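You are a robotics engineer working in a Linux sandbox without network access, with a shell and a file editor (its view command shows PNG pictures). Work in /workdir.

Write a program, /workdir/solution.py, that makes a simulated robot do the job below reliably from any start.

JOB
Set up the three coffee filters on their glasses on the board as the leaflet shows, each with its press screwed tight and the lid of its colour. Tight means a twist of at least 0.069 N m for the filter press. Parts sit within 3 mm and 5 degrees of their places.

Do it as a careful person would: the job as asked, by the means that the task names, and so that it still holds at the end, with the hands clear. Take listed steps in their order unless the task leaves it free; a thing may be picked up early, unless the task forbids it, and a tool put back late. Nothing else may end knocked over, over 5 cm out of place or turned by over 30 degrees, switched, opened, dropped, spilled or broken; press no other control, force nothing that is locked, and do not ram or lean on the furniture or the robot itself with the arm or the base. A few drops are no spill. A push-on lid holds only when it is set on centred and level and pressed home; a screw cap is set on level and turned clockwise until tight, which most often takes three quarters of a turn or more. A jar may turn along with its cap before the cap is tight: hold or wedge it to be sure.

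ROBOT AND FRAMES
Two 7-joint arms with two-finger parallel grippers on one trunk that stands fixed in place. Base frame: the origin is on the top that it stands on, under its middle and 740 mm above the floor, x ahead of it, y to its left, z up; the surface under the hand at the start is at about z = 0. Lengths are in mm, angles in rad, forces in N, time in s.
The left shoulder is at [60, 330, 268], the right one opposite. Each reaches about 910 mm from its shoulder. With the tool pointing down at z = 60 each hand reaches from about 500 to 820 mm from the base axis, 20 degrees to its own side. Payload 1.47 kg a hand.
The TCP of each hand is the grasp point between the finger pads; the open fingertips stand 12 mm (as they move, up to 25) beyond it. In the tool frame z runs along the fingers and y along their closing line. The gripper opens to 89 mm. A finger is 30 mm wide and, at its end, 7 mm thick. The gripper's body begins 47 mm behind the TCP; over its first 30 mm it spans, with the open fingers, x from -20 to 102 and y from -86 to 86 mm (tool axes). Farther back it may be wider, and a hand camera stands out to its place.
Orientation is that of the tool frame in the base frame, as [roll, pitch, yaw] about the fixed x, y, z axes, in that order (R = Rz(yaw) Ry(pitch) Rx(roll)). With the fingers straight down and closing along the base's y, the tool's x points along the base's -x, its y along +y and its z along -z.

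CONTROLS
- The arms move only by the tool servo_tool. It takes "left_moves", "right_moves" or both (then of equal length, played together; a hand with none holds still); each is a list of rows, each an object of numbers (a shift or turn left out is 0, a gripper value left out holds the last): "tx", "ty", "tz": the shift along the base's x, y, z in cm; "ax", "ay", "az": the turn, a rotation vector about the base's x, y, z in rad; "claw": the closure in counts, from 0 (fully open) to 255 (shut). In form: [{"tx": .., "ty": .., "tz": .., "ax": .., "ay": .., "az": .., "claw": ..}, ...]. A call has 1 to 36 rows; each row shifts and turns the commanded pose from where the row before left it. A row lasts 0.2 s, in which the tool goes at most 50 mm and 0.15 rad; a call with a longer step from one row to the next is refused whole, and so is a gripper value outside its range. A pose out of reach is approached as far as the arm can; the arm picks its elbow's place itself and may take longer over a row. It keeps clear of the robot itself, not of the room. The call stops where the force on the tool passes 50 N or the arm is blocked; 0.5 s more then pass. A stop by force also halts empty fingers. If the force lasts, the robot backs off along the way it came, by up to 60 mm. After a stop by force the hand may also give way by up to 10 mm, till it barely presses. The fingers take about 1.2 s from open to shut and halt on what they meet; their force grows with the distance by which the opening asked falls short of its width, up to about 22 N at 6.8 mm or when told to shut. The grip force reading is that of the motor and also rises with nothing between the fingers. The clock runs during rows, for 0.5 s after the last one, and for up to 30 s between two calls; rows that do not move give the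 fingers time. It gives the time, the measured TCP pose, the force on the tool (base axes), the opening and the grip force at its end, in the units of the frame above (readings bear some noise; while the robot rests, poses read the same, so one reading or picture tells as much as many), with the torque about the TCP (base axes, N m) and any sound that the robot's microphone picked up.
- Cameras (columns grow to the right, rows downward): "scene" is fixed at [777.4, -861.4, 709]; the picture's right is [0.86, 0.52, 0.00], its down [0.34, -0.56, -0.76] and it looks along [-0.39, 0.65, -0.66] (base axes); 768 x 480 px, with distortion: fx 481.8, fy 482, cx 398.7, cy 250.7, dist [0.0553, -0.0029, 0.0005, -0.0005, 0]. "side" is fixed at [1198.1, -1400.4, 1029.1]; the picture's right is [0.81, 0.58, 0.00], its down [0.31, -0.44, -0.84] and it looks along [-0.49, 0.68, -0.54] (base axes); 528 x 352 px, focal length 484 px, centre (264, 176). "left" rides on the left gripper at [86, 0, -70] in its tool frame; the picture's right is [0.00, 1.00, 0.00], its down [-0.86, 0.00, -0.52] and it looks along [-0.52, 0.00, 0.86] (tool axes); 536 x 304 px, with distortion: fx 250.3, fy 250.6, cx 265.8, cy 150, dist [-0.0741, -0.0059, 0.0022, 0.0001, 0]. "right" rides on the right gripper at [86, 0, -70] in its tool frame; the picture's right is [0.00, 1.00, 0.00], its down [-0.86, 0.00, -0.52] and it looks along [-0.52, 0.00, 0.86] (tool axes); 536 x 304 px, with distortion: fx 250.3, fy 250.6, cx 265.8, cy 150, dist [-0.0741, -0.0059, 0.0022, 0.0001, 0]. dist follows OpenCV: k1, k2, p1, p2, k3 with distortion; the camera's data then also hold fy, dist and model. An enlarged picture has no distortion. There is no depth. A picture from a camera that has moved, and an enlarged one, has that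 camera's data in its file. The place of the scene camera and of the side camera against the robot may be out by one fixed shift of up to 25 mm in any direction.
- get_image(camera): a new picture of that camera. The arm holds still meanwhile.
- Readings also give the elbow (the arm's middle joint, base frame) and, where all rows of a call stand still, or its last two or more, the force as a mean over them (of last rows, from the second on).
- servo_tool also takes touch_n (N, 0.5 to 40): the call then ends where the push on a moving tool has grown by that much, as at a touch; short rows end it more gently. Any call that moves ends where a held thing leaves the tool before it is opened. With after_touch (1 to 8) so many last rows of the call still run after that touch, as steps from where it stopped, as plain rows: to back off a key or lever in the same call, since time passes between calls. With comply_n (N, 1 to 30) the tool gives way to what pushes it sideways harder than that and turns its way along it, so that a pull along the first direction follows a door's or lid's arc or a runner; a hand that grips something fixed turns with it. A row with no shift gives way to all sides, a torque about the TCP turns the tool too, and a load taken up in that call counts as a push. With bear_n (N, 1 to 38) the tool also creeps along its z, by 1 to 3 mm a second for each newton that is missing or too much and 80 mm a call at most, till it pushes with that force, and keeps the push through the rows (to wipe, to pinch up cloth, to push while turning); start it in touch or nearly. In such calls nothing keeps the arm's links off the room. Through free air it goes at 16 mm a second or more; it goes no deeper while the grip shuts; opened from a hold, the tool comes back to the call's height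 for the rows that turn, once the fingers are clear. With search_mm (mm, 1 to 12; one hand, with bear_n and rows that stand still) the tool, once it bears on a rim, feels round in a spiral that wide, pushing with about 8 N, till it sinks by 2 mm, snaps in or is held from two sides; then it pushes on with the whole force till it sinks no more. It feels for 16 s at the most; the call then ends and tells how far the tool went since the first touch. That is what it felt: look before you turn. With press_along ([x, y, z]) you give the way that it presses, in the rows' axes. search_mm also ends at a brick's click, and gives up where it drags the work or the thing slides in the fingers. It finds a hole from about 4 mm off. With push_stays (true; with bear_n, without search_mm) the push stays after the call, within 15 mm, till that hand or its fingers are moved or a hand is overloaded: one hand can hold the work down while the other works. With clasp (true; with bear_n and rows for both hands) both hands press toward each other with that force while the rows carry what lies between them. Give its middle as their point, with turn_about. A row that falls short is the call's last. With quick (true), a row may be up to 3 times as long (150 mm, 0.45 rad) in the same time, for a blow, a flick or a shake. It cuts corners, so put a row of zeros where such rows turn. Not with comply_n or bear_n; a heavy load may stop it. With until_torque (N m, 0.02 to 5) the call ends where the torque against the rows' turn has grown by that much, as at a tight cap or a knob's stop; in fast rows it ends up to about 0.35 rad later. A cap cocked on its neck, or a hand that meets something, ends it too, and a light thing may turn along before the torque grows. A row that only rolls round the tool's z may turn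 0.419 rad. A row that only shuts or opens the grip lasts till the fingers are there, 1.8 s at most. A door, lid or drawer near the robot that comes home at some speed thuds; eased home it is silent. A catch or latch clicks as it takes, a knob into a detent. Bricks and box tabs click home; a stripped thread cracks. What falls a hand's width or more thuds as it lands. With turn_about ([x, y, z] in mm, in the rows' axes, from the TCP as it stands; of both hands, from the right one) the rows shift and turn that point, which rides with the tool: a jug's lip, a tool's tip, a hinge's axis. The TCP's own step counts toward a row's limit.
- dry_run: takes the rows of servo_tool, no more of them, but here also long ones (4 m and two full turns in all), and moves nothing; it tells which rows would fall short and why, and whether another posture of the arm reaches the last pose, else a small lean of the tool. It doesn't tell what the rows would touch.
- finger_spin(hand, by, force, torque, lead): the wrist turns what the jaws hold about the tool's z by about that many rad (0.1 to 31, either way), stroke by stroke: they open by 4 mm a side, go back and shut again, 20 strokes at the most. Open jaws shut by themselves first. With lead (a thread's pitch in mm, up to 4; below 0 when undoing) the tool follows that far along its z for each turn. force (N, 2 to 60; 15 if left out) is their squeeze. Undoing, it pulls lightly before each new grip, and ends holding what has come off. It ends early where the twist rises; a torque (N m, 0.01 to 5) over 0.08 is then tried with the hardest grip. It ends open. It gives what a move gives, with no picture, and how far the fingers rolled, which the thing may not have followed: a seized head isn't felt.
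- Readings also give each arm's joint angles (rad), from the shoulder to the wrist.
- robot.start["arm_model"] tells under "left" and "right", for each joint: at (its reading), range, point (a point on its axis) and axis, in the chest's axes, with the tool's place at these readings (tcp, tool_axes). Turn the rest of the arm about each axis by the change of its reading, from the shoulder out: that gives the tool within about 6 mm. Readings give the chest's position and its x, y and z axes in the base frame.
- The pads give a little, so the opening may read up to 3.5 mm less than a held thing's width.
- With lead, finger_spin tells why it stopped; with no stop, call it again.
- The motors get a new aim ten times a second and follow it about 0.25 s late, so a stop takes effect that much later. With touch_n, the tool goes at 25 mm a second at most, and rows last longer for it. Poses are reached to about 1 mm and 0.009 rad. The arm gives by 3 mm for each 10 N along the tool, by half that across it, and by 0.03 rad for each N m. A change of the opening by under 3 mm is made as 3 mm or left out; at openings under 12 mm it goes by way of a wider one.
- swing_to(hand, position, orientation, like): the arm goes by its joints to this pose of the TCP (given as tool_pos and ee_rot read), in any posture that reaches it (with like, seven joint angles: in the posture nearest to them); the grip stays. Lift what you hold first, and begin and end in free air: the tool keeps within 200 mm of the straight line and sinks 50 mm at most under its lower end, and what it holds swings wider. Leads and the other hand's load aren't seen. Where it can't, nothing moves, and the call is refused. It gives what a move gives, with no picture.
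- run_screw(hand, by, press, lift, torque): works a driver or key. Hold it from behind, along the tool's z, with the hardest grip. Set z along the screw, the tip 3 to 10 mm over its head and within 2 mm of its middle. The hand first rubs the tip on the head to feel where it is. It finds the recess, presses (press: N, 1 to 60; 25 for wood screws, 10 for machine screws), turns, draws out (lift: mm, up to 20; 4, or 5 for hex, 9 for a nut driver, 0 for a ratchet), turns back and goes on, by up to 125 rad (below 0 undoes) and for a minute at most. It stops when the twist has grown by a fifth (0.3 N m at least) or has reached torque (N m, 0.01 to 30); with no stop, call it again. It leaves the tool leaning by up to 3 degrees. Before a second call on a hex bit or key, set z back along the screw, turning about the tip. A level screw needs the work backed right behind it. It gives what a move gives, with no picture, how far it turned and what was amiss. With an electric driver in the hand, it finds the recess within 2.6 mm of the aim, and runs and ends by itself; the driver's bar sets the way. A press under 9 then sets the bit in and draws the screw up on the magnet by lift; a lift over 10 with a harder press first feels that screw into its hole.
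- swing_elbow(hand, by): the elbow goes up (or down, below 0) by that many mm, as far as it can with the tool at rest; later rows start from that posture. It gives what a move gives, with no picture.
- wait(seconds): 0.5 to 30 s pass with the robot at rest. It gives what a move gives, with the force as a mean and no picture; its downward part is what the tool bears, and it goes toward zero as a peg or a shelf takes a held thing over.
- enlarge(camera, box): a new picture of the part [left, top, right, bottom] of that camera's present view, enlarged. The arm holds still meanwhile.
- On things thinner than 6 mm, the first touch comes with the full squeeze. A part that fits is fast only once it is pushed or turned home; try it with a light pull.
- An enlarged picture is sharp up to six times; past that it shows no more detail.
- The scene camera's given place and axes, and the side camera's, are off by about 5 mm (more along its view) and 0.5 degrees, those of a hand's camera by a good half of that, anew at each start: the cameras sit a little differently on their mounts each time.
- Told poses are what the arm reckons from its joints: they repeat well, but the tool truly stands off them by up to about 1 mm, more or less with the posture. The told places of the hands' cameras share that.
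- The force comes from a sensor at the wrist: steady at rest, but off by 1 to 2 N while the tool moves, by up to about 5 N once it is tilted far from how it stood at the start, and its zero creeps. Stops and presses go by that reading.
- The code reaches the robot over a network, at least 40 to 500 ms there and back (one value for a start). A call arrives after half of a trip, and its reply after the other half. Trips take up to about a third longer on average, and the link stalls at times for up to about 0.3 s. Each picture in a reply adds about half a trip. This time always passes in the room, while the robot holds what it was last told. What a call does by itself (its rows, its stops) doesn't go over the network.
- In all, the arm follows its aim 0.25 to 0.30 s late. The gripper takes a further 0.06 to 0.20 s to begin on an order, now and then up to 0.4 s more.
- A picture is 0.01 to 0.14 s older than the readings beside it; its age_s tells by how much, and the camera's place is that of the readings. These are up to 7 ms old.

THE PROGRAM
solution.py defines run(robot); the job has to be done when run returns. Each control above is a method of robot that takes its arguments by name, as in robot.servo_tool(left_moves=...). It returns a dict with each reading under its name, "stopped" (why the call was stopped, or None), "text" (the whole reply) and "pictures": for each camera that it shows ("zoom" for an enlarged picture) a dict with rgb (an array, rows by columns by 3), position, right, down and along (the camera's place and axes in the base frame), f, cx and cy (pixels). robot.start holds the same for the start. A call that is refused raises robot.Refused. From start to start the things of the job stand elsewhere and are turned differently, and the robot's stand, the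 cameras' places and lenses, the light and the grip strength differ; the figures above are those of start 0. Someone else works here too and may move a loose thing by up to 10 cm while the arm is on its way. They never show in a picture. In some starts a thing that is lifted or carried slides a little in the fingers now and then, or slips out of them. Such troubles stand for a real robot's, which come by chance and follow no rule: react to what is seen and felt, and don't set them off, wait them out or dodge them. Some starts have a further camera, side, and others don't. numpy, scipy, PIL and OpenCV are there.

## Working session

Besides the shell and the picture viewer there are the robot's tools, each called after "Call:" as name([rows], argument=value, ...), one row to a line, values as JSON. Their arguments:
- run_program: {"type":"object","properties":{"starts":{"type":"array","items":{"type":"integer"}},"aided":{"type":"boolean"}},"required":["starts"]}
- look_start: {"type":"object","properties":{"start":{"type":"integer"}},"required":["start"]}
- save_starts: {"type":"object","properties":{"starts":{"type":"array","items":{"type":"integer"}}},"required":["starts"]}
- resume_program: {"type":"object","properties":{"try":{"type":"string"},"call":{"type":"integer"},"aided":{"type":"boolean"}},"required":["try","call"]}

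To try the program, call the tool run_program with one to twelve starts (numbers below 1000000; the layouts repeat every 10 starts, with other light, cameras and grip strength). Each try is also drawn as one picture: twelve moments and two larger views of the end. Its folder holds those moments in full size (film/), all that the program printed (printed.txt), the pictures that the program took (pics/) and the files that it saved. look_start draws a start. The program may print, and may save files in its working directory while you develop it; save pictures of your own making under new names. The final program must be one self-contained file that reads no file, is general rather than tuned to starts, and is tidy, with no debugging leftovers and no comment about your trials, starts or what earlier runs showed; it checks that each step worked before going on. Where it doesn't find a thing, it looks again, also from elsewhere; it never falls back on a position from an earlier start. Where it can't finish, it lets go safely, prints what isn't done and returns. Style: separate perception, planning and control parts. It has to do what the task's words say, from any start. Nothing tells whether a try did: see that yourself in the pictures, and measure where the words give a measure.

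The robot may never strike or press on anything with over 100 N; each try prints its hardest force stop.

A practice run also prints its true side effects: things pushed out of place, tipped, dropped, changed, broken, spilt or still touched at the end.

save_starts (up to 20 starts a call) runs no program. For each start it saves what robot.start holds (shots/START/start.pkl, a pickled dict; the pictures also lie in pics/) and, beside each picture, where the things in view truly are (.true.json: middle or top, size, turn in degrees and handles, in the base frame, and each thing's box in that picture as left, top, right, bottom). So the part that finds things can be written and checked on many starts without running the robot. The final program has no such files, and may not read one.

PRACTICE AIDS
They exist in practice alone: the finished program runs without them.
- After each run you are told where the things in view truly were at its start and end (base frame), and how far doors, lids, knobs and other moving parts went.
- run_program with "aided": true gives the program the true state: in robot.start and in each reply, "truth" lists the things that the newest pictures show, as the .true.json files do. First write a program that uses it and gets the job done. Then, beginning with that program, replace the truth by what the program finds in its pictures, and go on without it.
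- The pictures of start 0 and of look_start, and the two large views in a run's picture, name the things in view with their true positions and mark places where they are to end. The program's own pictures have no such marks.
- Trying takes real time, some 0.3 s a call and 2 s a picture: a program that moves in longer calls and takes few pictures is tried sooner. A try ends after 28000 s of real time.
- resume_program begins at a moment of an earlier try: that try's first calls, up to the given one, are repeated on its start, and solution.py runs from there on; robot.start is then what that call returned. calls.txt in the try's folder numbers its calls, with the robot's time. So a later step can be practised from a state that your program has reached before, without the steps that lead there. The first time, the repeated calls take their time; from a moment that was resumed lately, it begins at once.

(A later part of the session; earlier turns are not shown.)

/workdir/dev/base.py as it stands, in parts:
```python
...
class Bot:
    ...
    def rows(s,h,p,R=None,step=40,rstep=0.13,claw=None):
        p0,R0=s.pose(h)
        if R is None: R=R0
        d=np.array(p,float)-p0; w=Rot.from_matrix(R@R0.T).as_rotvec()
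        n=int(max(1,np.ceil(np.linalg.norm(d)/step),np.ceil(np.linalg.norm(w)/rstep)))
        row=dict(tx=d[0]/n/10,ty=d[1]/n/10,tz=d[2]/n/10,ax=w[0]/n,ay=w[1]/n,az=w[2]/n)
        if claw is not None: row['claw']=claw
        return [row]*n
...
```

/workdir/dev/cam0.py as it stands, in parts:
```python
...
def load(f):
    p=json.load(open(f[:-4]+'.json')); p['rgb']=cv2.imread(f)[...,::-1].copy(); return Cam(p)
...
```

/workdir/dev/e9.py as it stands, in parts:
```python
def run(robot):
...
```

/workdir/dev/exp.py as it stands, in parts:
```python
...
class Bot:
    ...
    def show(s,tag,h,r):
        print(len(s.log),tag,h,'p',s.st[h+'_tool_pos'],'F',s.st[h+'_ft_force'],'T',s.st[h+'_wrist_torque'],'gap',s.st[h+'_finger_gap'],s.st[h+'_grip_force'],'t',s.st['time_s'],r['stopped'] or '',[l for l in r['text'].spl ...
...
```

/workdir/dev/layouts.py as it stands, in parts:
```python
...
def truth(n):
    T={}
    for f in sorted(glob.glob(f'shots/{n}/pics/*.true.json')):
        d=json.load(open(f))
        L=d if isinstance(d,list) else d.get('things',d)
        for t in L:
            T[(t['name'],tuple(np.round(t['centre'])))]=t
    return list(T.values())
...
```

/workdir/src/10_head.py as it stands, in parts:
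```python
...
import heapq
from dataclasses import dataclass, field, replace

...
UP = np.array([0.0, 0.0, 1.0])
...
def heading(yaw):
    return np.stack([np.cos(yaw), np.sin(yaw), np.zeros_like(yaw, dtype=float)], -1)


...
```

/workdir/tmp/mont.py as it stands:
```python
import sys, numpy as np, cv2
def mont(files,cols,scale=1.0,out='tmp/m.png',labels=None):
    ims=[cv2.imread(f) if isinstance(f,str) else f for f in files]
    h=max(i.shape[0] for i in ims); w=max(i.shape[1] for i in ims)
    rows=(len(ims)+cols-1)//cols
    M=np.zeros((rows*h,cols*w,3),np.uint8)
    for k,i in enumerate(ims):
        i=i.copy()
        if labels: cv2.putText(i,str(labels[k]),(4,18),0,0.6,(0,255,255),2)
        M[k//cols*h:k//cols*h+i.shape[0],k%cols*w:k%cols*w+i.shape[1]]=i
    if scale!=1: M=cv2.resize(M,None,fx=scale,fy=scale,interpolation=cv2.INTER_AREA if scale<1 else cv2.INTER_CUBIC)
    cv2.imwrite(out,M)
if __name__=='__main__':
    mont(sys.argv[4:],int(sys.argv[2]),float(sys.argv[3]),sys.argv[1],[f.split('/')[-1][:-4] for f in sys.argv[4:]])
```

View /workdir/tmp/a.png

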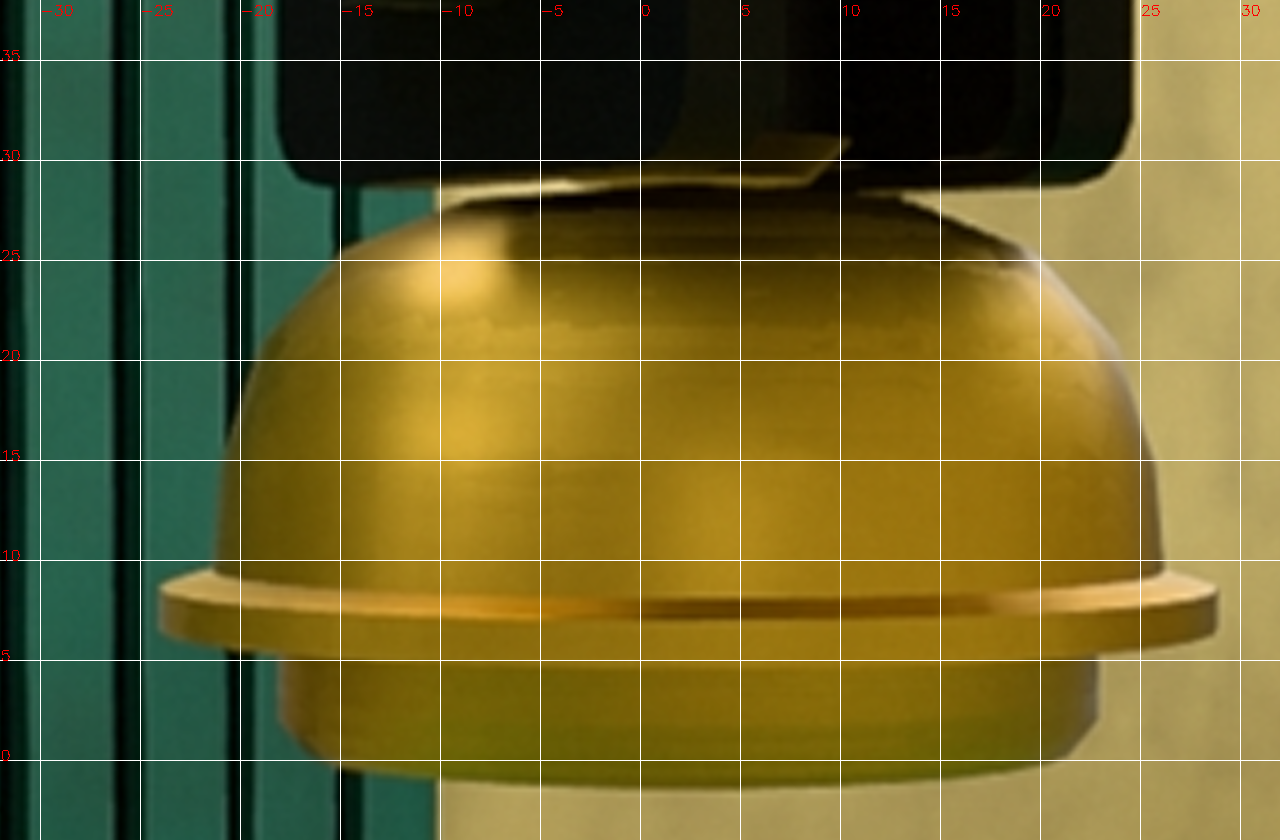

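```bash
cd /workdir && cat > src/20_shapes.py <<'E'
# ======================================================================================
# The things of the job
# ======================================================================================

@dataclass(frozen=True)
class Shape:
    """A round thing. Pairs are (radius, height over its foot)."""
    name: str
    outline: tuple              # its outer side, from the foot up
    rims: tuple                 # the circles that show as edges
    hull: tuple                 # upright cylinders that cover it
    seat: float = 0.0           # the height of its foot once it is in place
    width: float = 0.0          # between the pads
    lowest_grip: float = 0.0    # how far down the pads may reach
    grip_depth: float = 0.0     # from the fingertips back to where its axis crosses the pads

    @property
    def height(self):
        return self.outline[-1][1]

    @property
    def radius(self):
        return max(r for r, _ in self.outline)

    def radius_at(self, z):
        radii, heights = np.array(self.outline, float).T
        return np.interp(z, heights + 1e-3 * np.arange(len(radii)), radii, 0, 0)


RING = Shape("ring", ((29, 0), (29, 8)), ((29, 0), (29, 8), (25, 8)), ((29, 8),), 20)
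GLASS = Shape("glass", ((22, 0), (27, 75)), ((22, 0), (19.5, 10), (27, 75), (24.5, 75)), ((27, 75),),
              20, 53, 43, 14)
CUP = Shape("cup", ((20.5, 0), (22, 1.5), (22, 6), (30, 6), (30, 9), (24.2, 9), (24.2, 54)),
            ((30, 6), (30, 9), (24.2, 9), (24.2, 54), (21.5, 54)), ((30, 9), (24.5, 54)), 89, 48, 24, 14)
PRESS = Shape("press", ((20, 0), (20, 3), (5.2, 3), (5.2, 17), (4, 17), (4, 35), (9.5, 35), (9.5, 46)),
              ((20, 0), (20, 3), (9.5, 35), (9.5, 46)), ((20, 3), (9.5, 46)), 114, 19, 35, 5)
LID = Shape("lid", ((18, 0), (20.2, 2), (20.2, 6), (26, 6), (26, 8), (23.3, 9), (22.9, 15), (21.2, 20),
                    (17.3, 25), (8, 28.5), (8, 41)),
            ((26, 6), (26, 8), (23.3, 9), (8, 28.5), (8, 40)), ((26, 28), (8, 41)), 137, 16, 31, 5)
STEPS = (GLASS, CUP, PRESS, LID)
COLOURS = ("red", "gold", "blue")

BOARD_HALF = np.array([150.0, 50.0])
RING_SPACING = 90.0
LEAFLET_WIDTH, LEAFLET_SLANT, LEAFLET_LEAN, LEAFLET_DEPTH = 420.0, 297.0, 0.483, 193.0


@dataclass(eq=False)
class Thing:
    shape: Shape
    colour: str
    foot: np.ndarray
    axis: np.ndarray = field(default_factory=lambda: UP)

    def at(self, height):
        return self.foot + np.multiply.outer(height, self.axis)

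    @property
    def middle(self):
        return self.at(self.shape.height / 2)

    @property
    def top(self):
        return self.at(self.shape.height)

    def __str__(self):
        return f"{self.colour} {self.shape.name}" if self.colour in COLOURS else self.shape.name


@dataclass
class Leaflet:
    """foot is the middle of its lower edge, yaw the way that its lines run."""
    foot: np.ndarray
    yaw: float

    @property
    def back(self):
        return heading(self.yaw + np.pi / 2)

    @property
    def normal(self):
        return np.sin(LEAFLET_LEAN) * UP - np.cos(LEAFLET_LEAN) * self.back

    def at(self, right, up):
        slant = np.sin(LEAFLET_LEAN) * self.back + np.cos(LEAFLET_LEAN) * UP
        return self.foot + np.multiply.outer(right, heading(self.yaw)) + np.multiply.outer(up, slant)


E
cat > src/30_view.py <<'E'
# ======================================================================================
# Perception: pictures and their colours
# ======================================================================================

class View:
    """A picture with the camera that took it. axes holds right, down and along as rows."""

    def __init__(self, picture):
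        self.rgb = np.ascontiguousarray(picture["rgb"][..., :3])
        self.position = np.array(picture["position"], float)
        self.axes = Rotation.from_matrix([picture["right"], picture["down"], picture["along"]]).as_matrix()
        self.focal = np.array([picture["f"], picture.get("fy", picture["f"])], float)
        self.centre = np.array([picture["cx"], picture["cy"]], float)
        self.lens = np.array(picture.get("dist", np.zeros(5)), float)
        self.size = np.array(self.rgb.shape[1::-1])

    def project(self, points):
        return self.pixels((points - self.position) @ self.axes.T)

    def pixels(self, local):
        """Where points given in the camera's own axes show."""
        depth = np.maximum(local[..., 2], 1e-3)
        x, y = local[..., 0] / depth, local[..., 1] / depth
        r2 = np.minimum(x * x + y * y, 2.5)
        k1, k2, p1, p2, k3 = self.lens
        gain = 1 + r2 * (k1 + r2 * (k2 + r2 * k3))
        bent = np.stack([x * gain + 2 * p1 * x * y + p2 * (r2 + 2 * x * x),
                         y * gain + 2 * p2 * x * y + p1 * (r2 + 2 * y * y)], -1)
        return np.clip(bent * self.focal + self.centre, -1e4, 1e4)

    def shows(self, pixels, border=0):
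        return np.all((pixels >= border) & (pixels <= self.size - 1 - border), -1)

    def pixels_per_mm(self, point):
        return self.focal[0] / max((point - self.position) @ self.axes[2], 20.0)

    def read(self, image, points):
        """An image's values where these points show; NaN outside the picture."""
        return sample(image, self.project(points))

    @cached_property
    def light(self):
        return np.log(cv2.GaussianBlur(self.rgb.astype(np.float32), (0, 0), 0.6) + 10)

    @cached_property
    def paint(self):
        """For each kind of surface, how much each pixel looks like it (0 to 1).

        Tints are taken against the green of the table, which cancels the camera's colour cast.
        """
        level = self.light[..., 1]
        warm, cool = self.light[..., 0] - level, self.light[..., 2] - level
        green = (warm < -0.15) & (warm > -0.6) & (cool < -0.04) & (cool > -0.45) & (level > 4)
        table = [np.median(c[green]) for c in (warm, cool, level)] if green.mean() > 0.04 else [-0.27, -0.17, 4.95]
        warm, cool, level = warm - table[0], cool - table[1], level - table[2]
        pale = 0.85 * warm + 0.53 * cool
        tinted = ramp(np.abs(0.53 * warm - 0.85 * cool), 0.12, 0.2)
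        return {
            "table": (1 - ramp(pale, 0.07, 0.13)) * (1 - tinted) * ramp(pale, -0.6, -0.5) * ramp(level, -1.3, -1.0),
            "pale": ramp(pale, 0.03, 0.16) * (1 - ramp(pale, 0.5, 0.6)) * (1 - tinted) * ramp(level, -0.8, -0.5),
            "red": ramp(warm, 0.85, 1.1) * ramp(cool, -1.1, -0.9),
            "gold": ramp(-cool, 0.6, 0.9) * ramp(warm, 0.1, 0.25) * (1 - ramp(warm, 0.8, 0.95)),
            "blue": ramp(cool, 0.35, 0.5) * (1 - ramp(warm, -0.1, 0.1)),
            "wood": ramp(warm, 0.4, 0.5) * (1 - ramp(warm, 1.0, 1.15)) * (1 - ramp(cool, 0.1, 0.2))
            * (1 - ramp(level, -0.1, 0.1))}


def ramp(value, low, high):
    return np.clip((value - low) / (high - low), 0, 1).astype(np.float32)


def sample(image, pixels):
    flat = pixels.reshape(-1, 2).astype(np.float32)
    padded = np.resize(flat, (len(flat) // 1000 + 1, 1000, 2))
    values = cv2.remap(image, padded, None, cv2.INTER_LINEAR, borderValue=(np.nan,) * 4)
    return values.reshape(-1, *image.shape[2:])[:len(flat)].reshape(pixels.shape[:-1] + image.shape[2:])


def ground_grid(step, reach=1100):
    x, y = np.meshgrid(np.arange(-reach / 2, reach, step), np.arange(-reach, reach, step), indexing="ij")
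    return np.stack([x, y, np.zeros_like(x)], -1).astype(float)


def table_outline(views):
    """The corners of the convex patch of table that these views show."""
    ground = ground_grid(10)
    seen = np.any([view.read(view.paint["table"], ground) > 0.5 for view in views], 0)
    patches, count = ndimage.label(ndimage.binary_opening(seen, np.ones((6, 6))))
    if count == 0:
        return np.zeros((0, 3))
    largest = 1 + np.argmax(np.bincount(patches.ravel())[1:])
    points = ground[patches == largest]
    return points[cv2.convexHull(points[:, :2].astype(np.float32), returnPoints=False).ravel()]


E
sed -i 's/^from dataclasses import dataclass, field, replace/from dataclasses import dataclass, field, replace\nfrom functools import cached_property/' src/10_head.py
cat > dev/lib.py <<'E'
import sys,glob,json,pickle,time,os
for f in sorted(glob.glob('/workdir/src/*.py')): exec(compile(open(f).read(),f,'exec'))
sys.path.insert(0,'/workdir/dev'); sys.path.insert(0,'/workdir/tmp')
from layouts import truth
from mont import mont
np.set_printoptions(precision=2,suppress=True,linewidth=200)
def start(n): return pickle.load(open(f'/workdir/shots/{n}/start.pkl','rb'))
def loadview(f):
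    p=json.load(open(f[:-4]+'.json')); p['rgb']=cv2.imread(f)[...,::-1].copy(); return View(p)
E
cat > tmp/t.py <<'E'
exec(open('dev/lib.py').read())
ims=[]
for n in range(20):
    st=start(n); V={k:View(p) for k,p in st['pictures'].items()}
    G=ground_grid(10); im=np.zeros(G.shape[:2]+(3,),np.uint8)
    for k,col in(('scene',(255,0,0)),('left',(0,0,128)),('right',(0,0,127)),('side',(0,160,0))):
        im[V[k].read(V[k].paint['table'],G)>.5]+=np.array(col,np.uint8)
    im=cv2.resize(im,None,fx=2,fy=2,interpolation=0)
    P=lambda p:np.stack([(p[...,1]+1100)/5,(p[...,0]+550)/5],-1).astype(np.int32)
    cv2.polylines(im,[P(table_outline([V[k] for k in('scene','left','right')]))],True,(0,255,255))
    cv2.polylines(im,[P(table_outline(list(V.values())))],True,(255,255,255))
    for c in((60,330),(60,-330),(0,0)): cv2.circle(im,tuple(P(np.array(c))),12,(255,255,255))
    for t in truth(n): cv2.circle(im,tuple(P(np.array(t['centre']))),3,(0,255,255),-1)
    ims.append(im)
mont(ims,5,.9,'tmp/a.png',list(range(20)))
E
time python3 tmp/t.py
```

```text
real	0m1.447s
user	0m1.359s
sys	0m0.206s
```

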